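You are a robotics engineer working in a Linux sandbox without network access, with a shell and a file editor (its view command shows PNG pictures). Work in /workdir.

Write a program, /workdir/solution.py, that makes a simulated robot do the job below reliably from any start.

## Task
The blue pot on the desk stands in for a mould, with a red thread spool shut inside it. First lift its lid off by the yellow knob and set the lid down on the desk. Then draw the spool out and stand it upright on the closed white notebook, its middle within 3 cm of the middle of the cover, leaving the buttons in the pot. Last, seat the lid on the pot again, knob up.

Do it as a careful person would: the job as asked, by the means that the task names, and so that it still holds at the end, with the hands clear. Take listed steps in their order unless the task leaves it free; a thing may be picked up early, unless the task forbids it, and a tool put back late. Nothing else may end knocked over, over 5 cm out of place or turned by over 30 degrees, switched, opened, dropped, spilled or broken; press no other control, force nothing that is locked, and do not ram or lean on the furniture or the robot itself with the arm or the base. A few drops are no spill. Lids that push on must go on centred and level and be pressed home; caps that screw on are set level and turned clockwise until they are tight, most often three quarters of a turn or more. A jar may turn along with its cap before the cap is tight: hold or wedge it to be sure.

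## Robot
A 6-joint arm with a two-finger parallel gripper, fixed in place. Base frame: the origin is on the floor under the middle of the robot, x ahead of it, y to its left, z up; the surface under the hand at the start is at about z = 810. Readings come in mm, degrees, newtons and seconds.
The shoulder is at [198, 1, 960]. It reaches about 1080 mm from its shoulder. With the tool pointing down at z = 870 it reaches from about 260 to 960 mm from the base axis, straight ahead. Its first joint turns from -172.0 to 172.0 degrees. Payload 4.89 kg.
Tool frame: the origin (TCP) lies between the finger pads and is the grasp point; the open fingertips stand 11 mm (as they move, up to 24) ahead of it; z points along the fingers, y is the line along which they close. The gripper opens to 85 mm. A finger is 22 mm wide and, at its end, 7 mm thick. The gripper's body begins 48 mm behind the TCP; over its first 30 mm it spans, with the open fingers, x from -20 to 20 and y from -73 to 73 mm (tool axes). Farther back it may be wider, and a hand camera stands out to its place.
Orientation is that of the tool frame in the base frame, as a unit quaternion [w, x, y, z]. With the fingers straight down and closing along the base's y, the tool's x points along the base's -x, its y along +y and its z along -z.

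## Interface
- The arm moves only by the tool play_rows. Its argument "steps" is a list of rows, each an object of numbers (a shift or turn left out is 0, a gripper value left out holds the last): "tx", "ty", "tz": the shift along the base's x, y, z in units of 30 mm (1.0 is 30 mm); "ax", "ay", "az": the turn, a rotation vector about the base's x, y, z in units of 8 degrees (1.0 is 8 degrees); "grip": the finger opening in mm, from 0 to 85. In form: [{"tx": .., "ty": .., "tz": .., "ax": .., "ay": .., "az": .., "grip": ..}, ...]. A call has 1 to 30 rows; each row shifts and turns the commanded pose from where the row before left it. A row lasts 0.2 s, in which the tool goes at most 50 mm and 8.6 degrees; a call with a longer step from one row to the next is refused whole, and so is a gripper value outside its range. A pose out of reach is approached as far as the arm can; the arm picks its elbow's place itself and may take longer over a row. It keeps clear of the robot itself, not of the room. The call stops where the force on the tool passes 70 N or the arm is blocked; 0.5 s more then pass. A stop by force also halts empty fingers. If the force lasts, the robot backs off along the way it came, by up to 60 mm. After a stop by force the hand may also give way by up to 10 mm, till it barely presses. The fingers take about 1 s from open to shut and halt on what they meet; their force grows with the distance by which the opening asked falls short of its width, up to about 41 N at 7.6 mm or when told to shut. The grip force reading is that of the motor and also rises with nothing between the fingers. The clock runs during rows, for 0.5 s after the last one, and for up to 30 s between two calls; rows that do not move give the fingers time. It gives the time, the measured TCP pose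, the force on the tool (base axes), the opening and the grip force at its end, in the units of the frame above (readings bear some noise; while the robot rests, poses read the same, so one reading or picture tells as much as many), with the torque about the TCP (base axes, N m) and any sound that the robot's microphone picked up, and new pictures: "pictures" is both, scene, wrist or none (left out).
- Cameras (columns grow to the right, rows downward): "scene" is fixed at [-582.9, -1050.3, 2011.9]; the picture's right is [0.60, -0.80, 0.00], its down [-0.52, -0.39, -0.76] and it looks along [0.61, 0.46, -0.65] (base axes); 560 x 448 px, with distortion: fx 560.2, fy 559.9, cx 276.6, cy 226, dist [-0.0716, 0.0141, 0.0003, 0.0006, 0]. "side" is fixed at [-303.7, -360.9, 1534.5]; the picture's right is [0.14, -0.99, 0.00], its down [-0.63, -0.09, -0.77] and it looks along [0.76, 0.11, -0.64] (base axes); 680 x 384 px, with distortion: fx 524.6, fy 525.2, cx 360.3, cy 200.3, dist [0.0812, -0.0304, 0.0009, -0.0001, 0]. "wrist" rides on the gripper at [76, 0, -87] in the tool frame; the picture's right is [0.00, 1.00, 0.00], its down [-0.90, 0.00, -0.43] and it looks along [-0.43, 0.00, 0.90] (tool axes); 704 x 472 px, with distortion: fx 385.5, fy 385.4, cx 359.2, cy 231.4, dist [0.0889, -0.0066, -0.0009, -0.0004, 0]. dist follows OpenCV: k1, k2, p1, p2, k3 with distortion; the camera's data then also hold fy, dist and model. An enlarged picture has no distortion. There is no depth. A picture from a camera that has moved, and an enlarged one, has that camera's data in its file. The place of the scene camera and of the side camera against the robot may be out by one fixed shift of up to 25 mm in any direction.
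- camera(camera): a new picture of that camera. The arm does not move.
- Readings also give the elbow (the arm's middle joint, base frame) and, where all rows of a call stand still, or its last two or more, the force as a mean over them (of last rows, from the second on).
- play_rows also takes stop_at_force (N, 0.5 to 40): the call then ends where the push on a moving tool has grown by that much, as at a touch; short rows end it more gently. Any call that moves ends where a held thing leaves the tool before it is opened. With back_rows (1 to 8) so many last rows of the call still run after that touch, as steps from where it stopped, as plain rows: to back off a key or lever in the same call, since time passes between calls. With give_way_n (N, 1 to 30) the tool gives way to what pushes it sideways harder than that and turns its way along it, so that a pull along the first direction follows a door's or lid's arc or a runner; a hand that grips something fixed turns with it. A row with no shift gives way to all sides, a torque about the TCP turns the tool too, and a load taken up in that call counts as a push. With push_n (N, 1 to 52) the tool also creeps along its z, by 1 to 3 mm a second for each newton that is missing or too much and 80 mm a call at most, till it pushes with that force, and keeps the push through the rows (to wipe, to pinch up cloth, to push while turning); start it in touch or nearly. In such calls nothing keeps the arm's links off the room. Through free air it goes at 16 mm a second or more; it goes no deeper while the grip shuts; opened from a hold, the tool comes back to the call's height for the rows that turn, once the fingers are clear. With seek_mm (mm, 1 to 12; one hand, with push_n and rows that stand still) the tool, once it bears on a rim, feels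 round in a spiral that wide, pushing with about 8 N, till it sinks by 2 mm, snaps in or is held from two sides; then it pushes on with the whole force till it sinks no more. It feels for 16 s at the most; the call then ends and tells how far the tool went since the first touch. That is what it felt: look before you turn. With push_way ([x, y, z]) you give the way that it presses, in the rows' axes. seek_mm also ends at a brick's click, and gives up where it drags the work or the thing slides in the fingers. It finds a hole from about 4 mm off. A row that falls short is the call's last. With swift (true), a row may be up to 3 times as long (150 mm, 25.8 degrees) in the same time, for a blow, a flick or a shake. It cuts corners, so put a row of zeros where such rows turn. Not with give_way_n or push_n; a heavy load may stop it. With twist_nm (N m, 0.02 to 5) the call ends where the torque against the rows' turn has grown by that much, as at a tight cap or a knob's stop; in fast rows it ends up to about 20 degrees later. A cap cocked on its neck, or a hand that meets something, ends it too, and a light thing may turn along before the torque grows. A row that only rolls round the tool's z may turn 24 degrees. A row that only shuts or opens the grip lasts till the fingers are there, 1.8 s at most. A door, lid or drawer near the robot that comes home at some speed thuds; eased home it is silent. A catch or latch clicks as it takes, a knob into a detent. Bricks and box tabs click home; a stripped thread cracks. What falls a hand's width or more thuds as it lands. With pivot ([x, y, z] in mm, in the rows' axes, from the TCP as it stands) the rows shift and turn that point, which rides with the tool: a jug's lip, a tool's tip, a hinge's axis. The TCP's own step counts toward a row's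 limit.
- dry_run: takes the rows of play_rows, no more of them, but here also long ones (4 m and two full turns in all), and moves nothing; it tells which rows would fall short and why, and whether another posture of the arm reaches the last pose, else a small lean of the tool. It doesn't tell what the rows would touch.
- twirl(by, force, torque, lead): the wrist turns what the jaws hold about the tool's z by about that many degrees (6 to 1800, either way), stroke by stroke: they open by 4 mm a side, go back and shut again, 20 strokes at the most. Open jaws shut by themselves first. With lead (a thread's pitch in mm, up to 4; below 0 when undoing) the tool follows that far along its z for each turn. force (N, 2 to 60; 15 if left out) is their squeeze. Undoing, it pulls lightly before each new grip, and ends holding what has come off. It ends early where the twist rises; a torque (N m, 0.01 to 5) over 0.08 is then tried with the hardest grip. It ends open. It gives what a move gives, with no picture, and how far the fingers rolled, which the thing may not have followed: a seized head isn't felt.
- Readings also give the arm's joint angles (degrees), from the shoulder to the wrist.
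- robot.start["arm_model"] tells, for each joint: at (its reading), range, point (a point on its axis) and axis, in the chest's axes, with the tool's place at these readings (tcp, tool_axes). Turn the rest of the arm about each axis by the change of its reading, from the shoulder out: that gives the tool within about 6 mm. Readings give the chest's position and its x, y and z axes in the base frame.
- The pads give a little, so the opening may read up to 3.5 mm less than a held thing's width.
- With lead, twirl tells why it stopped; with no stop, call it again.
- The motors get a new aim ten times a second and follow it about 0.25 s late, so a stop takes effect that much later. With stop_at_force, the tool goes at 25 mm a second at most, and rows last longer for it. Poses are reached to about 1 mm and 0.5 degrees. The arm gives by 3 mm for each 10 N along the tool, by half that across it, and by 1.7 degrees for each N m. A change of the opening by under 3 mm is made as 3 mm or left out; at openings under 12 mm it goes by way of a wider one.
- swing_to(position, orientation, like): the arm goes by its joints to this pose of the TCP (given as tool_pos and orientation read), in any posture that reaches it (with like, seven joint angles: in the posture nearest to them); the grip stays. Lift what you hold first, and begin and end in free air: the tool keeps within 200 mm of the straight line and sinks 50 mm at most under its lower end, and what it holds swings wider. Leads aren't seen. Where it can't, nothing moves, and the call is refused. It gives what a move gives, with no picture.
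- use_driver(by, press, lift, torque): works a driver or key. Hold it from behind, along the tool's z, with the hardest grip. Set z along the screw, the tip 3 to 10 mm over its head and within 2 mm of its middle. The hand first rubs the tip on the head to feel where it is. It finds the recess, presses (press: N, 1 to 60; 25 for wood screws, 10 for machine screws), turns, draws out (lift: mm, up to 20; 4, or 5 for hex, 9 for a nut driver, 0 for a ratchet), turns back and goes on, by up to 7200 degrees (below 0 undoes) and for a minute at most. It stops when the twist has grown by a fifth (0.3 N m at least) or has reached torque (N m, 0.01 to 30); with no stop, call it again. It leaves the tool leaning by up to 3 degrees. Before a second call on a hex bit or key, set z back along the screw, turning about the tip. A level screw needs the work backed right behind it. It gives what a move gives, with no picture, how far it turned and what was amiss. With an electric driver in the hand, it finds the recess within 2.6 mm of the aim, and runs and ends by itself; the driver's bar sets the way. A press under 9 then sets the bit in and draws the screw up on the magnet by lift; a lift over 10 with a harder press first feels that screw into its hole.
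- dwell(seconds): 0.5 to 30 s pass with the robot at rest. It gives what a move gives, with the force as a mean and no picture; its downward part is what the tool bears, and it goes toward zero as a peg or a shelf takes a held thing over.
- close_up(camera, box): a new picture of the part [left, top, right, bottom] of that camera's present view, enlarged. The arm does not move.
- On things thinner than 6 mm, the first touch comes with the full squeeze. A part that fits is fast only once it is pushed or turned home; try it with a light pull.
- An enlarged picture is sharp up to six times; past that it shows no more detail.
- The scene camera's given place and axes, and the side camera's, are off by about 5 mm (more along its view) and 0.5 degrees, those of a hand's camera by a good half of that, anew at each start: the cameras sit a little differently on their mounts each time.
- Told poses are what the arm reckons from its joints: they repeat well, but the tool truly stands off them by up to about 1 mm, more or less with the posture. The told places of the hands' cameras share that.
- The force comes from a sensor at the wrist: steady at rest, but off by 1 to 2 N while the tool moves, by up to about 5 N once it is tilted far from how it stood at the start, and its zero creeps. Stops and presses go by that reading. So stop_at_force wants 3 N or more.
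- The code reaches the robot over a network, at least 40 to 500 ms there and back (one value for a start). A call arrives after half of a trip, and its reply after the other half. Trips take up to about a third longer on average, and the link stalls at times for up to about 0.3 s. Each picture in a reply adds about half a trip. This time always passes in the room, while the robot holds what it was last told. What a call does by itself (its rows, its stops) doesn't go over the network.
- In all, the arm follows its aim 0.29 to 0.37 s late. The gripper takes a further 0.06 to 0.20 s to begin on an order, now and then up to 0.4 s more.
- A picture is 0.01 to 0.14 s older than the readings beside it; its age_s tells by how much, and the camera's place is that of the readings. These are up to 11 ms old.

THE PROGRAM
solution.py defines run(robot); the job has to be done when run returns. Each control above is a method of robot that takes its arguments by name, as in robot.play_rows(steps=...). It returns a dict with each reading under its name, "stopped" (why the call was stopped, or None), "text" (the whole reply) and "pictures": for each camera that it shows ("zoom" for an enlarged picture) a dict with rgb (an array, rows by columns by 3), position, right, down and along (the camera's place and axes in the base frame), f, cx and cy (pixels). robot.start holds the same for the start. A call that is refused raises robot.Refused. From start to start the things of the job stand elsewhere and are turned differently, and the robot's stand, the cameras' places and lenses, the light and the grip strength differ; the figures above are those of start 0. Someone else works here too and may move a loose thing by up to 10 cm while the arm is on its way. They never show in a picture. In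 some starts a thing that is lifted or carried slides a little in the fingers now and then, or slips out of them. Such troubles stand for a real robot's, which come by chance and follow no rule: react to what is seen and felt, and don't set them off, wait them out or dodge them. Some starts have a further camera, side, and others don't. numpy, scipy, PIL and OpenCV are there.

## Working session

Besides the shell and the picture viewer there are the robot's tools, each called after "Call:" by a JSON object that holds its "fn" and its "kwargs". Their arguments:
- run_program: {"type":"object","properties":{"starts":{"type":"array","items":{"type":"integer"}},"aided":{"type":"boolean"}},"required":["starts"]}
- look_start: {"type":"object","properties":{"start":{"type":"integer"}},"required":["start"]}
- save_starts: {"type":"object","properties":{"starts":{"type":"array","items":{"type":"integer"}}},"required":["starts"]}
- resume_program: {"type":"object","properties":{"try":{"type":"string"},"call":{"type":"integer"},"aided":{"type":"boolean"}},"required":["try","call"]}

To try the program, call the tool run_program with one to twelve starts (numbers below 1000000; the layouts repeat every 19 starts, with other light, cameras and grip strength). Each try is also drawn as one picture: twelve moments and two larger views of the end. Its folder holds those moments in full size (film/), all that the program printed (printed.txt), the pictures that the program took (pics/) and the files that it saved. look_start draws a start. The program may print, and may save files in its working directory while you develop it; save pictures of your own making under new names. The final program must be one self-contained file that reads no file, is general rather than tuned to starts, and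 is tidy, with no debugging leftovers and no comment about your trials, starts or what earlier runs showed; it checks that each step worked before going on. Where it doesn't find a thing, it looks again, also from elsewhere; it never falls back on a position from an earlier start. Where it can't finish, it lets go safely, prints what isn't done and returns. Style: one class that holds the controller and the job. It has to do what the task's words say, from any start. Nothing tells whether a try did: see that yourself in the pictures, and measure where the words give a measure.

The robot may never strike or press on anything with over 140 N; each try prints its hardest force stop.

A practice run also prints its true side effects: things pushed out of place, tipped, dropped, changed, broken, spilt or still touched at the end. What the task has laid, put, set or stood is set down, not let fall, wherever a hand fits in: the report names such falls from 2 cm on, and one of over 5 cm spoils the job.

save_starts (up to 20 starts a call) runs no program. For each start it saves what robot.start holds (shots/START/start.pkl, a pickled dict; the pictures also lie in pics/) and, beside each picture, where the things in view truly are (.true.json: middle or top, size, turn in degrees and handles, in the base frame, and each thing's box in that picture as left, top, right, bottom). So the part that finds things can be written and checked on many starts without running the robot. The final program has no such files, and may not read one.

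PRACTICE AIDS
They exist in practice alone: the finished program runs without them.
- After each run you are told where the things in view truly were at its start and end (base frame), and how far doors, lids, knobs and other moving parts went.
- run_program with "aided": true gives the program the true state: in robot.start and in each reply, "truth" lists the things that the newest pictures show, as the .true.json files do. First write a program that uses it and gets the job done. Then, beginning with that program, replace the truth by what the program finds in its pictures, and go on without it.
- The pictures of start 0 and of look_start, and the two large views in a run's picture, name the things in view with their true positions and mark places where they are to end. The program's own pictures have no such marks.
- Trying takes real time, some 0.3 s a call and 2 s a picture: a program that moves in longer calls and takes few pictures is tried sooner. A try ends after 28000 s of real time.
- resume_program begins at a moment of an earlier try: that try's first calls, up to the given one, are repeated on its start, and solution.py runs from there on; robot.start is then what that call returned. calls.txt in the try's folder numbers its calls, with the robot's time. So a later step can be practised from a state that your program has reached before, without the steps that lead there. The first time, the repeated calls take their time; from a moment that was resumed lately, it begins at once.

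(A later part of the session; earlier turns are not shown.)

```bash
cd /workdir; ls; wc -l job.py; sed -n 1,330p job.py
```

```text
aided1.py
base_dev.py
job.py
logs.py
m_scene.png
m_side.png
m_wrist.png
mont.py
pics
runs
sheet.py
shots
solution.py
start0
summ.py
t_cal.py
t_col.py
t_desk.py
t_lid.py
t_mask.py
t_off.py
t_sp.py
tail.py
util.py
v.png
v2.png
vis.py
1044 job.py
"""Lift the lid off the pot, stand the spool on the notebook and seat the lid again.

Lengths are in mm, angles in degrees and forces in N.  A pose is [x, y, z, yaw, pitch, roll].
With all three angles zero the fingers point down and the hand's camera looks towards +x;
a positive pitch raises the camera.
"""
import cv2
import numpy as np
from scipy.ndimage import maximum_filter1d
from scipy.optimize import least_squares, minimize
from scipy.spatial.transform import Rotation

DESK = 810.0
CRUISE = DESK + 235            # TCP height: fingers over the things, wrist under the shelf
REACH = (340.0, 850.0)         # comfortable distances of the TCP from the robot
FINGER_TIP = 24.4              # nearly shut fingertips, ahead of the TCP
FINGERS_DOWN = Rotation.from_quat([0, 1, 0, 0])
UP = np.array([0.0, 0.0, 1.0])

POT_RADIUS, POT_RIM = 68.0, DESK + 131
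RIM_PERIOD = 360 / 14          # the inside of the rim is a polygon
LID_RADIUS = 69.0
LID_EDGE, LID_FOOT = 32.0, 40.0    # the lid's edge and underside, below the knob's middle
KNOB_RADIUS, KNOB_SEATED = 10.4, DESK + 165
KNOB_GRIP = 14.0               # TCP above the knob's middle
SPOOL_RADIUS, SPOOL_HALF = 14.0, 21.5
THREAD_RADIUS, THREAD_HALF = 12.0, 17.7
SPOOL_TOP_IN_POT = DESK + 50.5
BOOK_LENGTH, BOOK_WIDTH, COVER = 185.0, 99.0, DESK + 18

CELL = 4.0                     # of the height map
LEVELS = (190, 170, 150, 130, 110, 90, 75, 60, 45, 32, 22, 12, 0)
COLOURS = {"yellow": (48, 0.55, 0.12), "blue": (228, 0.58, 0.03), "red": (0, 0.5, 0.1)}

# What the hand carries, as balls [x, y, z, radius] in the tool frame.
NO_LOAD = np.empty((0, 4))
SPOOL_LOAD = np.array([[0, 0, 25, 15], [0, 0, 46, 15]], float)
LID_LOAD = np.array([[r * np.cos(a), r * np.sin(a), 44, 10]
                     for r in (30, 60) for a in np.radians(range(0, 360, 20))])


class MouldJob:
    """Finds the things with the cameras, moves them, and checks each step."""

    def __init__(self, robot):
        self.robot = robot
        joints = robot.start["joint angles"]
        self.pose = np.array([0, 0, 0, joints[0] - joints[-1], 0, 0], float)
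        self.read(robot.start, 1.0)
        self.mount = np.zeros(6)       # how the hand's camera stands off its told place
        self.lid_radius = LID_RADIUS   # as that camera sees it
        self.held = False
        self.pot = self.lid = self.book = self.parking = None
        self.desk_colour = self.facing = self.wall = None
        self.cells = self.heights = self.bare = self.things = None

    # ------------------------------------------------------------------ small geometry

    @staticmethod
    def wrap(angle):
        return (angle + 180) % 360 - 180

    @staticmethod
    def heading(vector):
        return np.degrees(np.arctan2(vector[1], vector[0]))

    @staticmethod
    def towards(angle):
        return np.array([np.cos(np.radians(angle)), np.sin(np.radians(angle))])

    @staticmethod
    def apart(a, b):
        """Horizontal distance."""
        return np.linalg.norm(np.asarray(a)[..., :2] - np.asarray(b)[..., :2], axis=-1)

    @staticmethod
    def at(xy, z, yaw, pitch=0.0):
        return np.array([xy[0], xy[1], z, yaw, pitch, 0.0])

    @staticmethod
    def rotation(pose):
        return Rotation.from_euler("ZYX", pose[3:], degrees=True) * FINGERS_DOWN

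    @staticmethod
    def raised(pose, by):
        return pose + [0, 0, by, 0, 0, 0]

    def backed(self, pose, by):
        """The pose, drawn back along the fingers."""
        return pose - np.r_[self.rotation(pose).apply(UP) * by, 0, 0, 0]

    def overhead(self, pose):
        """The pose at the greatest height at which the wrist stays under the shelf."""
        return self.raised(pose, CRUISE - min(1.5 * abs(pose[4]), 30) - pose[2])

    @staticmethod
    def require(condition, trouble):
        if not condition:
            raise RuntimeError(trouble)

    # ------------------------------------------------------------------ moving

    def read(self, reply, trust):
        """Take in a reply and draw the reckoned pose towards the measured one."""
        self.reply = reply
        turn = Rotation.from_quat(np.roll(reply["orientation"], -1)) * FINGERS_DOWN.inv()
        self.measured = np.r_[reply["tool_pos"], turn.as_euler("ZYX", degrees=True)]
        self.measured[3] = self.pose[3] + self.wrap(self.measured[3] - self.pose[3])
        self.pose = self.pose + trust * (self.measured - self.pose)

    def play(self, goals, stride, trust=0.4, grip=None, look=False, **options):
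        """Go through the poses in straight lines.  False if the arm stopped short."""
        track = [self.pose]
        for goal in goals:
            change = np.abs(goal - track[-1])
            count = np.ceil(max(np.linalg.norm(change[:3]) / stride, change[3:].sum() / 8, 1))
            track.extend(np.linspace(track[-1], goal, int(count) + 1)[1:])
        rows = []
        for a, b in zip(track, track[1:]):
            turn = (self.rotation(b) * self.rotation(a).inv()).as_rotvec(degrees=True)
            values = np.r_[(b - a)[:3] / 30, turn / 8].tolist()
            rows.append(dict(zip(("tx", "ty", "tz", "ax", "ay", "az"), values)))
        if grip is not None:
            rows[0]["grip"] = grip
        for first in range(0, len(rows), 30):
            last = min(first + 30, len(rows))
            pictures = "wrist" if look and last == len(rows) else "none"
            reply = self.robot.play_rows(steps=rows[first:last], pictures=pictures, **options)
            if reply["stopped"] or np.linalg.norm(reply["tool_pos"] - track[last][:3]) > 6:
                self.pose = track[(first + last) // 2]
                self.read(reply, 1.0)
                return False
            self.pose = track[last]
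            self.read(reply, trust)
        return True

    def move(self, *goals, stride=30, grip=None, look=False):
        """Move through free air; with look, return the hand camera's picture at the end."""
        arrived = self.play(goals, stride, grip=grip, look=look)
        self.require(arrived, f"a move ended early ({self.reply['stopped']})")
        return self.reply["pictures"]["wrist"] if look else None

    def travel(self, goal, grip=None, look=False):
        """Take the empty hand up, across and down to the goal."""
        route = [self.overhead(self.pose), self.overhead(goal), goal]
        if self.apart(goal, self.pose) < 8 and np.abs(goal - self.pose)[3:].max() < 8:
            route = [goal]
        return self.move(*route, grip=grip, look=look)

    def carry(self, goal, load):
        """Take a load to the goal, no higher than the things on the way make it need."""
        count = int(self.apart(goal, self.pose) / 25) + 2
        route = np.linspace(self.pose, goal, count)
        route[1:-1, 2] = min(self.pose[2], goal[2])
        for pose in route:
            while pose[2] < self.overhead(pose)[2] and self.crowding(pose, 28, load, 10) > 0:
                pose[2] = min(pose[2] + 6, self.overhead(pose)[2])
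        need = maximum_filter1d(route[:, 2], 3)
        route[:, 2] = np.minimum(np.maximum.accumulate(need),
                                 np.maximum.accumulate(need[::-1])[::-1])
        return self.move(*route, goal, look=True)

    def feel(self, goal, force=4, stride=3):
        """Move slowly towards the goal.  True if something was touched on the way."""
        return not self.play([goal], stride, trust=0.0, stop_at_force=force)

    def press(self, depth):
        """Aim a little below where the hand rests, so that it bears on what it touches."""
        self.play([self.raised(self.pose, -depth)], 1, trust=0.0)

    def jaws(self, opening):
        self.read(self.robot.play_rows(steps=[{"grip": opening}]), 0.0)
        return self.reply["grip_width"]

    def look(self):
        return self.robot.camera(camera="wrist")["pictures"]["wrist"]

    def holding(self):
        slipped = "left the tool" in (self.reply["stopped"] or "")
        self.held = self.held and not slipped and self.reply["grip_width"] > 15
        return self.held

    def touch_down(self, lowest):
        """Lower the load until it rests on something, and return the TCP's height there."""
        touched = self.feel(self.raised(self.pose, lowest - self.pose[2]), force=3.5)
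        self.require(self.holding(), "the load slipped out of the fingers")
        self.require(touched, "nothing was felt under the load")
        return self.measured[2]

    def release(self):
        """Open the fingers a little and draw them clear."""
        self.jaws(min(self.reply["grip_width"] + 16, 85))
        self.held = False
        self.move(self.backed(self.pose, 45), stride=15)

    def let_go(self):
        """After a trouble: set down whatever is held, open and rise."""
        if self.holding():
            self.feel(self.raised(self.pose, DESK + FINGER_TIP - self.pose[2]), stride=5)
        self.held = False
        self.jaws(max(min(self.reply["grip_width"] + 16, 60), 40))
        if self.pose[2] < CRUISE - 60:
            self.play([self.backed(self.pose, 30)], 15)
        self.play([self.overhead(self.pose), self.at(self.pose, CRUISE, self.pose[3])], 30)

    # ------------------------------------------------------------------ camera geometry

    def viewpoint(self, picture, mount=None):
        """A hand picture's true place and axes (rows: right, down, along)."""
        mount = self.mount if mount is None else mount
        axes = np.array([picture["right"], picture["down"], picture["along"]], float)
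        turn = Rotation.from_rotvec(mount[3:], degrees=True).as_matrix()
        return picture["position"] + mount[:3] @ axes, turn @ axes

    def rays(self, picture, pixels, mount=None):
        eye, axes = self.viewpoint(picture, mount)
        lens = np.array([[picture["f"], 0, picture["cx"]],
                         [0, picture.get("fy", picture["f"]), picture["cy"]], [0, 0, 1]], float)
        flat = cv2.undistortPoints(np.array(pixels, float).reshape(-1, 1, 2), lens,
                                   np.array(picture.get("dist", np.zeros(5)), float))[:, 0]
        ways = np.c_[flat, np.ones(len(flat))] @ axes
        return eye, ways / np.linalg.norm(ways, axis=1, keepdims=True)

    def on_plane(self, picture, pixels, z):
        eye, ways = self.rays(picture, pixels)
        return eye + ways * (z - eye[2]) / np.minimum(ways[:, 2:], -1e-3)

    def project(self, picture, points):
        """The pixels of points; far outside the picture for points that can't be seen."""
        eye, axes = self.viewpoint(picture)
        x, y, depth = np.moveaxis((points - eye) @ axes.T, -1, 0)
        x, y = np.clip(np.array([x, y]) / np.maximum(depth, 1e-3), -1.5, 1.5)
        k1, k2, p1, p2, k3 = picture.get("dist", np.zeros(5))
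        r2 = x * x + y * y
        radial = 1 + r2 * (k1 + r2 * (k2 + r2 * k3))
        u = x * radial + 2 * p1 * x * y + p2 * (r2 + 2 * x * x)
        v = y * radial + 2 * p2 * x * y + p1 * (r2 + 2 * y * y)
        return np.stack([picture["f"] * u + picture["cx"],
                         picture.get("fy", picture["f"]) * v + picture["cy"]], axis=-1)

    def from_above(self, picture, image, cells, z):
        """An image of the picture's size, laid out on a grid of cells at height z."""
        pixels = self.project(picture, np.dstack([cells, np.full(cells.shape[:2], z)]))
        return cv2.remap(image.astype(np.float32), pixels.astype(np.float32), None,
                         cv2.INTER_LINEAR)

    @staticmethod
    def grid(middle, half, step):
        span = np.arange(-half, half + step / 2, step)
        return np.dstack(np.meshgrid(middle[0] + span, middle[1] + span))

    # ------------------------------------------------------------------ colours and outlines

    @staticmethod
    def mask(picture, colour):
        hue, saturation, value = COLOURS[colour]
        smooth = cv2.GaussianBlur(picture["rgb"].astype(np.float32) / 255, (0, 0), 0.7)
        h, s, v = cv2.split(cv2.cvtColor(smooth, cv2.COLOR_RGB2HSV))
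        return ((np.abs((h - hue + 180) % 360 - 180) < 14) & (s > saturation)
                & (v > value)).astype(np.uint8)

    @staticmethod
    def tones(picture):
        """Redness, yellowness and brightness, all as logarithms."""
        smooth = np.log(cv2.GaussianBlur(picture["rgb"].astype(np.float32), (0, 0), 1.5) + 4)
        red, green, blue = cv2.split(smooth)
        return red - green, green - blue, (red + green + blue) / 3

    @staticmethod
    def outlines(mask, least):
        """The outlines of a mask's blobs of at least that many pixels, the largest first."""
        found = cv2.findContours(mask, cv2.RETR_EXTERNAL, cv2.CHAIN_APPROX_NONE)[0]
        return [outline[:, 0].astype(np.float32)
                for outline in sorted(found, key=cv2.contourArea, reverse=True)
                if cv2.contourArea(outline) >= least]

    def bare_desk(self, picture):
        """The pixels that show the desk's own top: large smooth regions of its colour."""
        redness, yellowness, brightness = self.tones(picture)
        redness = cv2.GaussianBlur(redness, (0, 0), 1.5) - self.desk_colour[0]
        slope = np.hypot(*np.gradient(brightness))
        smooth = (redness > -0.045) & (redness < 0.14) & (slope < max(0.035, 4 * np.median(slope)))
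        smooth &= np.abs(yellowness - self.desk_colour[1]) < 0.2
        kernel = np.ones((5, 5), np.uint8)
        count, regions = cv2.connectedComponents(
            cv2.morphologyEx(smooth.astype(np.uint8), cv2.MORPH_OPEN, kernel), connectivity=4)
        areas = np.bincount(regions.ravel(), minlength=count)
        means = np.bincount(regions.ravel(), redness.ravel(), count) / np.maximum(areas, 1)
        desk = (areas > 1500) & (means > -0.02) & (np.arange(count) > 0)
        return cv2.dilate(desk[regions].astype(np.uint8), kernel)

    def learn_desk_colour(self, pictures):
        """The desk is the redder of the two large classes of greyish pixels."""
        tones = np.hstack([np.reshape(self.tones(p), (3, -1))[:, ::7] for p in pictures])
        tones = tones[:, np.abs(tones[0]) < 0.3]
        split = tones[0].mean()
        for _ in range(10):
            redder = tones[0] > split
            split = (tones[0, redder].mean() + tones[0, ~redder].mean()) / 2
        self.desk_colour = np.median(tones[:, redder], axis=1)

    # ------------------------------------------------------------------ finding the lid

    def knob_outline(self, picture):
        """The outline of the largest yellow blob that is set in blue, or None."""
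        blue = self.mask(picture, "blue")
        ring = self.towards(np.arange(0, 360, 15)).T
        for outline in self.outlines(self.mask(picture, "yellow"), 3):
            middle, radius = cv2.minEnclosingCircle(outline)
            pixels = (middle + ring * (1.3 * radius + 3)).astype(np.float32)
            if cv2.remap(blue, pixels[None], None, cv2.INTER_NEAREST).mean() > 0.25:
                return outline
        return None

    def knob_in(self, picture):
        """The knob's middle, from the cone of rays that graze it, or None."""
        outline = self.knob_outline(picture)
        if outline is None or len(outline) < 30:
            return None
        eye, ways = self.rays(picture, outline)
        keep = np.ones(len(ways), bool)
        for _ in range(4):
            axis = np.linalg.lstsq(ways[keep], np.ones(keep.sum()), rcond=None)[0]
            half_angle = np.arccos(min(1 / np.linalg.norm(axis), 1))
            axis /= np.linalg.norm(axis)
            off = np.abs(np.arccos(np.clip(ways @ axis, -1, 1)) - half_angle)
            keep = off <= max(2.2 * np.median(off), 1 / picture["f"])
        return eye + axis * KNOB_RADIUS / np.sin(half_angle + 0.5 / picture["f"])

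    def rough_knob(self, pictures, z):
```

```bash
cd /workdir; sed -n 330,960p job.py | head -c 29000
```

```text
    def rough_knob(self, pictures, z):
        """Where the first of the pictures that shows the knob puts it at height z, or None."""
        for picture in pictures:
            outline = self.knob_outline(picture)
            if outline is not None:
                place = self.on_plane(picture, outline.mean(axis=0), z)[0]
                if np.hypot(*place[:2]) < REACH[1] + 150:
                    return place
        return None

    def lid_in(self, picture):
        """The knob's place and the lid's tilt, from the knob's ray and the lid's edge."""
        knob = self.knob_in(picture)
        edges = self.outlines(self.mask(picture, "blue"), 500)
        if knob is None or not edges:
            return None
        pixel = tuple(self.project(picture, knob).tolist())
        edge = max(edges, key=lambda outline: cv2.pointPolygonTest(outline, pixel, True))
        eye, ways = self.rays(picture, edge[::3])

        def gaps(guess):
            normal = np.r_[guess[1:], 1.0] / np.linalg.norm(np.r_[guess[1:], 1.0])
            middle = (knob - eye) * guess[0] - LID_EDGE * normal
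            points = ways * (middle @ normal / (ways @ normal))[:, None]
            return np.linalg.norm(points - middle, axis=1) - self.lid_radius

        best = min(([scale, x, y] for scale in np.arange(0.85, 1.25, 0.02)
                    for x in (0, -0.12, 0.12) for y in (0, -0.12, 0.12)),
                   key=lambda guess: np.minimum(np.abs(gaps(guess)), 4).sum())
        for slack in (3, 1, 0.5):
            best = least_squares(gaps, best, loss="arctan", f_scale=slack).x
        if np.mean(np.abs(gaps(best)) < 1.5) < 0.25:
            return None
        return eye + (knob - eye) * best[0], np.degrees(np.arctan(np.hypot(*best[1:])))

    def circle_in(self, picture, z, radius):
        """The middle of the best blue circle of that radius at height z, or None."""
        random = np.random.default_rng(0)
        best, best_count = None, 0
        for outline in self.outlines(self.mask(picture, "blue"), 2000):
            points = self.on_plane(picture, outline, z)[:, :2]
            a, b = points[random.integers(len(points), size=(2, 400))]
            half = np.linalg.norm(b - a, axis=1, keepdims=True) / 2 + 1e-6
            inward = (b - a)[:, ::-1] * [1, -1] / (2 * half)
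            middles = (a + b) / 2 + inward * np.sqrt(np.maximum(radius ** 2 - half ** 2, 0))
            votes = np.abs(self.apart(points[None], middles[:, None]) - radius) < 2
            middle, size = middles[votes.sum(axis=1).argmax()], radius
            for slack in (3, 2, 1, 1):
                on = points[np.abs(self.apart(points, middle) - size) < slack]
                fit = np.linalg.lstsq(np.c_[2 * on, np.ones(len(on))], (on ** 2).sum(axis=1),
                                      rcond=None)[0]
                middle, size = fit[:2], np.sqrt(max(fit[2] + fit[:2] @ fit[:2], 0))
            sectors = len(np.unique(self.heading((on - middle).T) // 10))
            if sectors >= 16 and abs(size - radius) < 4 and sectors > best_count:
                best, best_count = middle, sectors
        return best

    def calibrate(self, pictures):
        """Fit the camera's mount so that all views of the seated knob meet.  False if not."""
        knobs = [self.knob_in(picture) for picture in pictures]
        if any(knob is None for knob in knobs):
            return False
        pixels = [self.project(picture, knob) for picture, knob in zip(pictures, knobs)]

        def misses(guess):
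            knob = np.r_[guess[6:], KNOB_SEATED]
            rays = [self.rays(p, pixel, guess[:6]) for p, pixel in zip(pictures, pixels)]
            return np.r_[np.ravel([np.cross(way[0], knob - eye) for eye, way in rays]),
                         guess[:3] / 30, guess[3:6] / 3]

        fit = least_squares(misses, np.r_[np.zeros(6), knobs[-1][:2]])
        if np.linalg.norm(fit.fun) > 1.5:
            return False
        self.mount, self.pot = fit.x[:6], fit.x[6:]
        self.lid = np.r_[self.pot, KNOB_SEATED]
        seen = self.lid_in(pictures[-1])
        if seen is not None:
            eye = self.viewpoint(pictures[-1])[0]
            self.lid_radius *= (eye[2] - KNOB_SEATED) / (eye[2] - seen[0][2])
        return seen is not None

    # ------------------------------------------------------------------ the desk and its things

    def map_desk(self, pictures):
        """Bound the height of everything on the desk: space is free on a ray to bare desk."""
        self.cells = self.grid(self.pot, 720, CELL)
        self.heights = np.full(self.cells.shape[:2], float(LEVELS[0]))
        masks = [self.bare_desk(picture) for picture in pictures]
        for level in LEVELS:
            for picture, mask in zip(pictures, masks):
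                self.heights[self.from_above(picture, mask, self.cells, DESK + level) > 0.5] = level
        parts = cv2.connectedComponents((self.heights == 0).astype(np.uint8))[1]
        self.bare = parts == np.bincount(parts[parts > 0]).argmax()
        hull = cv2.convexHull(self.cells[self.bare].astype(np.float32))[:, 0]
        if self.wall is None:
            bearing = self.pose[3] + self.wrap(self.heading(self.pot) - self.pose[3])
            angles = bearing + np.arange(-50, 50, 0.5)
            self.facing = angles[((hull - self.pot) @ self.towards(angles)).max(axis=0).argmin()]
        depths = hull @ self.towards(self.facing)
        self.wall = self.wall or depths.max()
        self.heights[self.cells @ self.towards(self.facing) < depths.min() + 15] = 0
        self.heights += DESK

    def from_wall(self, xy):
        return self.wall - np.asarray(xy)[..., :2] @ self.towards(self.facing)

    def in_reach(self, xy):
        distance = self.apart(xy, [0, 0])
        return (distance > REACH[0]) & (distance < REACH[1])

    def view(self, xy, yaw, back=0.0):
        """A picture from cruising height, with the hand that far short of the place."""
        place = xy[:2] - back * self.towards(yaw)
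        place = place - max(115 - self.from_wall(place), 0) * self.towards(self.facing)
        place = place * np.clip(np.hypot(*place), *REACH) / np.hypot(*place)
        return self.travel(self.at(place, CRUISE, yaw), grip=85, look=True)

    def survey(self, pictures=()):
        """Look over the desk from its front and from over the pot, and map it."""
        pictures = list(pictures) or [self.view(self.pot, self.facing + turn) for turn in (-75, 75)]
        front = self.pot - (290 - self.from_wall(self.pot)) * self.towards(self.facing)
        for offset in (0, -230, -460, 230, 460):
            place = front + offset * self.towards(self.facing + 90)
            ahead = self.apart(self.cells, place + 110 * self.towards(self.facing)) < 90
            if offset == 0 or self.bare[ahead].mean() > 0.3:
                pictures.append(self.view(place, self.facing))
                self.map_desk(pictures)
        return pictures

    def notebook_in(self, pictures, near, half):
        """The middle and long axis of the smooth pale rectangle of the cover's size, or None."""
        cells = self.grid(near, half + 110, 2)
        votes, weight = 0, 1e-3
        for picture in pictures:
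            redness, _, brightness = self.tones(picture)
            slope = np.hypot(*np.gradient(brightness))
            cool = redness < self.desk_colour[0] - 0.1
            hidden = self.mask(picture, "blue") | self.mask(picture, "red")
            shown = (hidden == 0) & ~(cool & (brightness < self.desk_colour[2] - 0.2))
            pale = cool & (brightness > self.desk_colour[2] + 0.15) & (slope < 0.05)
            votes += self.from_above(picture, np.where(pale, 1, -1) * shown, cells, COVER)
            weight += self.from_above(picture, shown, cells, COVER)
        votes = votes / np.maximum(weight, 1) * (self.from_wall(cells) > 0)
        offsets, best = self.grid([0, 0], 116, 2), (0.5, None)
        for angle in range(0, 180, 3):
            outside = np.maximum(np.abs(offsets @ self.towards(angle)) - BOOK_LENGTH / 2,
                                 np.abs(offsets @ self.towards(angle + 90)) - BOOK_WIDTH / 2)
            inner, border = outside < -2, (outside > 0) & (outside < 10)
            kernel = 0.65 * inner / inner.sum() - 0.35 * border / border.sum()
            scores = cv2.filter2D(votes.astype(np.float32), -1, kernel,
                                  borderType=cv2.BORDER_CONSTANT)
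            if scores.max() > best[0]:
                best = scores.max(), np.r_[cells.reshape(-1, 2)[scores.argmax()], angle]
        return best[1]

    def on_notebook(self, xy):
        offset = np.asarray(xy)[..., :2] - self.book[:2]
        return ((np.abs(offset @ self.towards(self.book[2])) < BOOK_LENGTH / 2)
                & (np.abs(offset @ self.towards(self.book[2] + 90)) < BOOK_WIDTH / 2))

    def note_things(self, lid=True):
        """Make the map to plan with: the height bounds, with the known shapes put in."""
        self.things = np.where(self.on_notebook(self.cells), COVER, self.heights)
        from_pot = self.apart(self.cells, self.pot)
        self.things[(from_pot < POT_RADIUS + 25) & (self.things > POT_RIM)] = POT_RIM
        self.things[from_pot < POT_RADIUS] = POT_RIM
        if lid:
            from_lid = self.apart(self.cells, self.lid)
            self.things[from_lid < LID_RADIUS] = self.lid[2] - 12
            self.things[from_lid < KNOB_RADIUS + CELL] = self.lid[2] + 12

    def crowding(self, pose, opening, load=NO_LOAD, margin=5.0, support=DESK):
        """How far the hand, wrist and load come within the margin of things and the wall."""
        pad = opening / 2
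        side = np.array([[7, pad + 3.5, 20, 4], [-7, pad + 3.5, 20, 4], [0, pad + 4, 5, 8],
                         [0, pad + 8, -12, 12], [0, pad + 10, -35, 19], [0, 33 + pad / 2, -62, 20]])
        balls = np.vstack([side, side * [1, -1, 1, 1], load,
                           [[0, 0, -65, 24], [0, 0, -105, 42], [0, 0, -150, 44], [0, 0, -195, 50],
                            [0, 0, -245, 62], [76, 0, -92, 22], [55, 0, -115, 18]]])
        turn = self.rotation(pose)
        centres = pose[:3] + turn.apply(balls[:, :3])
        right = np.r_[self.towards(self.heading(pose) - 90), 0]
        inward = np.cross(turn.apply(UP), right)
        wrist = pose[:3] - 242 * turn.apply(UP) + 100 * inward / np.linalg.norm(inward)
        centres = np.vstack([centres, wrist, wrist + 127 * right])
        radii = np.r_[balls[:, 3], 55, 60]
        gaps = self.from_wall(centres)
        for index, (centre, radius) in enumerate(zip(centres, radii + margin)):
            first = np.maximum((centre[:2] - radius - self.cells[0, 0]) // CELL, 0).astype(int)
            last = first + int(2 * radius / CELL) + 2
            window = np.s_[first[1]:last[1], first[0]:last[0]]
            tall = self.things[window] > max(support + 5, centre[2] - radius)
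            if tall.any():
                over = np.maximum(centre[2] - self.things[window][tall], 0)
                distance = np.hypot(self.apart(self.cells[window][tall], centre), over).min()
                gaps[index] = min(gaps[index], distance)
        return np.maximum(margin + radii - gaps, 0).sum()

    def roomiest_yaw(self, xy, z, opening, support=DESK):
        """The yaw that leaves the upright hand most room there."""
        return self.facing + min(range(-90, 91, 15), key=lambda turn: abs(turn) / 15 + self.crowding(
            self.at(xy, z, self.facing + turn), opening, margin=15, support=support))

    def room(self):
        """For each cell, how far the bare desk reaches round it."""
        bare = self.bare & ~self.on_notebook(self.cells)
        return cv2.distanceTransform(bare.astype(np.uint8), cv2.DIST_L2, 5) * CELL

    def choose_parking(self):
        """A bare patch for the lid: roomy, off the wall, and not far from the pot."""
        room = self.room()
        fit = (room > LID_RADIUS + 5) & (self.from_wall(self.cells) > 100) & self.in_reach(self.cells)
        self.require(fit.any(), "no free patch of desk was found for the lid")
        from_pot = np.abs(self.apart(self.cells, self.pot) - 3 * LID_RADIUS)
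        score = 8 * np.minimum(room, LID_RADIUS + 30) - from_pot
        self.parking = self.cells[fit][score[fit].argmax()]

    # ------------------------------------------------------------------ finding the spool

    def spool_top_in(self, picture):
        """The middle of the pale disc on the pot's dark floor, or None."""
        cells = self.grid(self.pot, 48, 0.25)
        pale = np.sqrt(picture["rgb"][..., :2].mean(axis=2) + 4)
        pale = self.from_above(picture, pale, cells, SPOOL_TOP_IN_POT)
        offset = self.apart(self.grid([0, 0], 17, 0.25), [0, 0]) - SPOOL_RADIUS
        inner, outer = (offset > -3.5) & (offset < 0), (offset > 0) & (offset < 3)
        scores = cv2.filter2D(pale, -1, inner / inner.sum() - outer / outer.sum())
        scores[self.apart(cells, self.pot) > 30] = 0
        return cells.reshape(-1, 2)[scores.argmax()] if scores.max() > 1.6 else None

    def threads_in(self, picture):
        """The places over the desk of red blobs that are no larger than the thread."""
        places = []
        for outline in self.outlines(self.mask(picture, "red"), 25):
            flat = self.on_plane(picture, outline, DESK + 22)
            middle = flat.mean(axis=0)
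            if (8 < self.apart(flat, middle).max() < 40 and self.from_wall(middle) > 0
                    and self.apart(self.cells[self.bare], middle).min() < 100):
                places.append(middle)
        return places

    def spool_shapes(self, picture, middle, axis):
        """The outlines in the picture of the spool's far flange, thread and near flange."""
        if axis @ (self.viewpoint(picture)[0] - middle) < 0:
            axis = -axis
        across = np.linalg.svd(axis[None])[2][1:]
        ring = self.towards(np.arange(0, 360, 18)).T @ across
        rings = ((-SPOOL_HALF, SPOOL_RADIUS), (-THREAD_HALF, SPOOL_RADIUS),
                 (-THREAD_HALF, THREAD_RADIUS), (THREAD_HALF, THREAD_RADIUS),
                 (THREAD_HALF, SPOOL_RADIUS), (SPOOL_HALF, SPOOL_RADIUS))
        points = np.array([middle + along * axis + radius * ring for along, radius in rings])
        return self.project(picture, points).reshape(3, -1, 2)

    def thread_misfit(self, pictures, near):
        """A function that tells how badly a pose of the spool explains the red pixels."""
        patches = []
        for picture in pictures:
            corner = self.project(picture, near)
            size = int(110 * picture["f"] / np.linalg.norm(near - picture["position"]))
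            corner = np.round(corner - size / 2)
            cut = np.float32([[1, 0, -corner[0]], [0, 1, -corner[1]]])
            red, shown = (cv2.warpAffine(image.astype(np.float32), cut, (size, size)) for image in
                          (self.mask(picture, "red"), 1 - self.mask(picture, "blue")))
            patches.append((picture, corner, red, shown))

        def misfit(middle, axis):
            wrong = total = 0.0
            for picture, corner, red, shown in patches:
                drawn = np.zeros(np.multiply(red.shape, 3), np.uint8)
                for shape, value in zip(self.spool_shapes(picture, middle, axis)[1:], (255, 0)):
                    hull = cv2.convexHull((((shape - corner) * 3 + 1) * 16).astype(np.int32))
                    cv2.fillConvexPoly(drawn, hull, value, shift=4)
                drawn = cv2.resize(drawn, red.shape, interpolation=cv2.INTER_AREA) / 255 * shown
                wrong += np.abs(drawn - red).sum()
                total += (drawn + red).sum()
            return wrong / (total + 1)

        return misfit

    def hole_contrast(self, pictures, middle, axis):
        """How much the middle of the end that the axis points to stands out; None if unseen."""
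        face = middle + SPOOL_HALF * axis
        facing = [(picture["position"] - face) @ axis / np.linalg.norm(picture["position"] - face)
                  for picture in pictures]
        if max(facing) < 0.3:
            return None
        picture = pictures[int(np.argmax(facing))]
        offsets = self.grid([0, 0], 7, 0.5)
        pixels = self.project(picture, face + offsets @ np.linalg.svd(axis[None])[2][1:])
        grey = cv2.GaussianBlur(picture["rgb"].astype(np.float32).mean(axis=2), (0, 0), 0.7)
        values = cv2.remap(grey, pixels.astype(np.float32), None, cv2.INTER_LINEAR)
        return np.ptp(values[self.apart(offsets, [0, 0]) < 5.5]) / np.median(values)

    def locate_spool(self, near):
        """The spool's middle and its axis (towards the end with the hole), from three sides."""
        pictures, places = [], []
        for turn in (0, -65, 65, -110, 110):
            picture = self.view(near, self.facing + turn, back=70)
            seen = [place for place in self.threads_in(picture) if self.apart(place, near) < 130]
            if seen:
                near = seen[0]
                pictures.append(picture)
                places.append(near)
            if len(pictures) == 3:
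                break
        self.require(len(pictures) >= 2, "the spool was not seen from two sides")
        near = np.mean(places, axis=0)
        misfit = self.thread_misfit(pictures, near)

        def axis_of(guess):
            azimuth, elevation = guess[3:] * 4
            return np.r_[self.towards(azimuth) * self.towards(elevation)[0], self.towards(elevation)[1]]

        def refine(guess, steps):
            simplex = guess + np.vstack([np.zeros(5), 4 * np.eye(5)])
            return minimize(lambda x: misfit(x[:3], axis_of(x)), guess, method="Nelder-Mead",
                            options={"initial_simplex": simplex, "maxfev": steps})

        ahead = near + np.r_[10 * self.towards(self.facing), 0]
        guesses = [np.r_[near, azimuth / 4, 0] for azimuth in range(0, 180, 30)]
        guesses += [np.r_[ahead[:2], z + SPOOL_HALF, azimuth / 4, 88 / 4]
                    for z in (DESK, COVER) for azimuth in (0, 90)]
        fit = min((refine(guess, 120) for guess in guesses), key=lambda fit: fit.fun)
        fit = refine(refine(fit.x, 300).x, 300)
        self.require(fit.fun < 0.3, "the views of the spool did not agree")
        middle, axis = fit.x[:3], axis_of(fit.x)
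        ends = [self.hole_contrast(pictures, middle, way) for way in (axis, -axis)]
        ends = [0.25 if contrast is None else contrast for contrast in ends]
        return middle, axis if ends[0] >= ends[1] else -axis, pictures

    # ------------------------------------------------------------------ handling the lid

    def find_lid(self):
        """Bring the open fingers to rest over the knob, once it lies still; return the tilt."""
        for _ in range(3):
            seen = self.lid_in(self.view(self.lid, self.facing))
            if seen is not None:
                break
            rough = self.rough_knob([self.look()], self.lid[2])
            if rough is None:
                rough = self.rough_knob(self.survey(), DESK + LID_FOOT)
            self.require(rough is not None, "the lid's knob was not found")
            self.lid = rough
        for _ in range(6):
            self.require(seen is not None, "the lid was lost from view")
            self.lid = seen[0]
            self.note_things(lid=False)
            yaw = self.roomiest_yaw(self.lid, self.lid[2] + KNOB_GRIP, 45, self.lid[2] - LID_EDGE)
            hover = self.at(self.lid, self.lid[2] + KNOB_GRIP + 36, yaw)
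            seen = self.lid_in(self.travel(hover, grip=45, look=True))
            if seen is not None and self.apart(seen[0], self.lid) < 5:
                again = self.lid_in(self.look())
                if again is not None and self.apart(again[0], seen[0]) < 1:
                    self.lid = again[0]
                    return again[1]
            seen = self.lid_in(self.view(self.lid, self.facing))
        raise RuntimeError("the lid did not come to rest")

    def take_lid(self):
        """Grip the knob and lift the lid a little.  Returns how its edge showed in the hand."""
        grasp = self.at(self.lid, self.lid[2] + KNOB_GRIP, self.pose[3])
        self.move(self.raised(grasp, 30))
        if self.feel(grasp, stride=5):
            self.require(self.measured[2] < grasp[2] + 7, "the fingers met something over the knob")
            self.move(self.raised(self.pose, 2.5))
        picture = self.look()
        knob, edge = self.knob_in(picture), self.edge_in_hand(picture)
        self.require(knob is not None and edge is not None
                     and self.apart(*self.project(picture, np.array([knob, self.lid]))) < 10,
                     "the knob is not between the fingers")
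        self.require(19 < self.jaws(0) < 26, "the fingers did not close on the knob")
        self.held = True
        self.move(self.raised(self.pose, 16), stride=8)
        return edge

    def edge_in_hand(self, picture):
        """Where the middle of the lid's edge shows in the tool frame, at the grip, or None."""
        z = self.measured[2] - KNOB_GRIP - LID_EDGE
        middle = self.circle_in(picture, z, self.lid_radius)
        if middle is None:
            return None
        return self.rotation(self.measured).inv().apply(np.r_[middle, z] - self.measured[:3])

    def park_lid(self):
        """Set the held lid down on the free patch of desk."""
        rest = DESK + LID_FOOT + KNOB_GRIP
        self.note_things(lid=False)
        self.lid = np.r_[(self.pose[:2] + self.parking) / 2, DESK + LID_FOOT]
        self.carry(self.at(self.parking, rest + 16, self.roomiest_yaw(self.parking, rest, 45)),
                   LID_LOAD)
        self.lid[:2] = self.parking
        self.touch_down(rest - 8)
        self.release()

    # ------------------------------------------------------------------ handling the spool

    def find_open_pot(self):
        """Measure the pot's rim from straight above, once the pot stands still."""
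        for _ in range(6):
            middle = self.circle_in(self.view(self.pot, self.facing), POT_RIM, POT_RADIUS)
            if middle is None:
                found = (self.circle_in(picture, POT_RIM, POT_RADIUS) for picture in self.survey())
                middle = next((middle for middle in found if middle is not None), None)
                self.require(middle is not None, "the open pot was not found")
            moved, self.pot = self.apart(middle, self.pot), middle
            if moved < 3:
                return
        raise RuntimeError("the pot did not come to rest")

    def deepest_yaw(self, hover):
        """Feel at which yaw the hand's knuckles sink furthest into the polygonal rim."""
        turns, heights = np.array([0, 1, -1]) * RIM_PERIOD / 3, []
        for turn in turns:
            probe = hover + [0, 0, 0, turn, 0, 0]
            self.move(probe, stride=8)
            self.feel(self.raised(probe, SPOOL_TOP_IN_POT + 12 - probe[2]), force=3, stride=1)
            heights.append(self.measured[2])
            hover = self.raised(hover, heights[0] + 6 - hover[2])
            self.move(self.raised(self.pose, hover[2] - self.pose[2]), stride=8)
        tried = np.arange(-RIM_PERIOD / 2, RIM_PERIOD / 2, 0.25)
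        phase = (turns - tried[:, None]) / RIM_PERIOD % 1
        floors = heights - 13.2 * phase * (1 - phase)
        best = floors.std(axis=1).argmin()
        return hover[3] + tried[best], floors[best].mean()

    def draw_spool(self):
        """Pinch the spool's top as deep as the pot's rim lets the hand in.  False if it's gone."""
        self.find_open_pot()
        self.note_things()
        yaw = self.roomiest_yaw(self.pot, POT_RIM + 10, 34, POT_RIM)
        picture = self.travel(self.at(self.pot, POT_RIM + 39, yaw), grip=34, look=True)
        middle = self.circle_in(picture, POT_RIM, POT_RADIUS)
        self.require(middle is not None and self.apart(middle, self.pot) < 4, "the pot has moved")
        self.pot = middle
        top = self.spool_top_in(picture)
        if top is None:
            return False
        offset = self.apart(top, self.pot)
        place = self.pot + (top - self.pot) * max(1 - 4 / max(offset, 1), 0)
        if offset > 2.5:
            yaw = self.facing + self.wrap(2 * (self.heading(top - self.pot) - self.facing)) / 2
        hover = self.at(place, SPOOL_TOP_IN_POT + FINGER_TIP + 6, yaw)
        self.move(self.raised(hover, self.pose[2] - hover[2]))
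        self.require(not self.feel(hover, force=6, stride=5), "the hand did not fit into the pot")
        yaw, floor = self.deepest_yaw(hover)
        self.move(self.at(place, self.pose[2], yaw))
        self.move(self.at(place, floor + 2, yaw), stride=2)
        self.press(3)
        self.require(self.jaws(26) > 26.9, "the fingers did not close on the spool")
        self.held = True
        self.move(self.raised(self.pose, 12), self.at(place, POT_RIM + 68, yaw), stride=25)
        return True

    def spool_grasp(self, middle, yaw, pitch=0.0):
        """The pose that holds a spool with the fingertips just short of what it lies on."""
        across, along = np.abs(self.towards(pitch))[::-1]
        depth = (SPOOL_RADIUS - 2.5 - 11 * across) / along
        return self.backed(self.at(middle, middle[2], yaw, pitch), FINGER_TIP - depth)

    def grasp_cost(self, pose, opening, support):
        """The crowding at a grasp and on the way in; infinite beyond the wrist's turn."""
        if abs(pose[3] - self.heading_of_arm(pose)) > 140:
            return np.inf
        return sum(self.crowding(self.backed(pose, by), opening, margin=3, support=support)
                   for by in (0, 45))

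    def heading_of_arm(self, pose):
        return self.facing + self.wrap(self.heading(pose) - self.facing)

    def take_spool(self, grasp, opening, middle, axis):
        """Grip the spool where it stands or lies, and lift it a little."""
        picture = self.travel(self.backed(grasp, 45), grip=opening, look=True)
        self.require(self.thread_misfit([picture], middle)(middle, axis) < 0.45,
                     "the spool is no longer where it was")
        if self.feel(grasp, force=5, stride=5):
            self.require(np.linalg.norm((self.measured - grasp)[:3]) < 6,
                         "the fingers met something beside the spool")
            self.move(self.backed(self.pose, 2))
        self.require(opening - 20 < self.jaws(0) < opening - 5,
                     "the fingers did not close on the spool")
        self.held = True
        self.move(self.backed(self.pose, 20), stride=10)

    def swing(self, middle, heading, angle, support):
        """The roomier of the two ways to tip a spool up by that angle: cost, grasp and end."""
        plans = []
        for turn, sign in ((0, 1), (180, -1)):
            yaw = self.facing + self.wrap(heading + turn - self.facing)
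            grasp = self.spool_grasp(middle, yaw, sign * angle / 2)
            end = self.spool_grasp(np.r_[middle[:2], support + SPOOL_HALF], yaw, -sign * angle / 2)
            plans.append((sum(self.grasp_cost(pose, 40, support) for pose in (grasp, end)),
                          grasp, end))
        return min(plans, key=lambda plan: plan[0])

    def choose_bench(self, near):
        """A bare place, and the headings there, at which a lying spool can be tipped up."""
        fit = (self.room() > 45) & self.in_reach(self.cells) & (self.from_wall(self.cells) > 130)
        fit &= self.apart(self.cells, self.lid) > LID_RADIUS + 45
        places = self.cells[::8, ::8][fit[::8, ::8]]
        self.require(len(places), "no free patch of desk was found for the spool")
        options = []
        for place in sorted(places, key=lambda place: self.apart(place, near)):
            middle = np.r_[place, DESK + SPOOL_RADIUS]
            costs = {heading: self.swing(middle, heading, 90, DESK)[0]
                     for heading in (self.facing - 90, self.facing + 90)}
            options.append((max(costs.values()), middle))
            if options[-1][0] == 0:
                break
        return min(options, key=lambda option: option[0])[1]

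    def right_spool(self, middle, axis, tried):
        """One move towards standing a fallen spool: tip it up, or lay it where there's room."""
        elevation = np.degrees(np.arcsin(axis[2]))
        extent = SPOOL_HALF * abs(axis[2]) + SPOOL_RADIUS * np.hypot(*axis[:2])
        support = max(middle[2] - extent, DESK)
        headings = range(0, 180, 30) if elevation < -60 else [self.heading(axis)]
        cost, grasp, end = min((self.swing(middle, heading, min(90 - elevation, 90), support)
                                for heading in headings), key=lambda plan: plan[0])
        if cost < 3 and not -60 < elevation < -6 and "swing" not in tried:
            tried.add("swing")
            self.take_spool(grasp, 40, middle, axis)
            self.move(self.raised(grasp, 24), self.raised(end, 20))
            self.touch_down(end[2] - 16)
        else:
            options = [(self.grasp_cost(grasp, o
```

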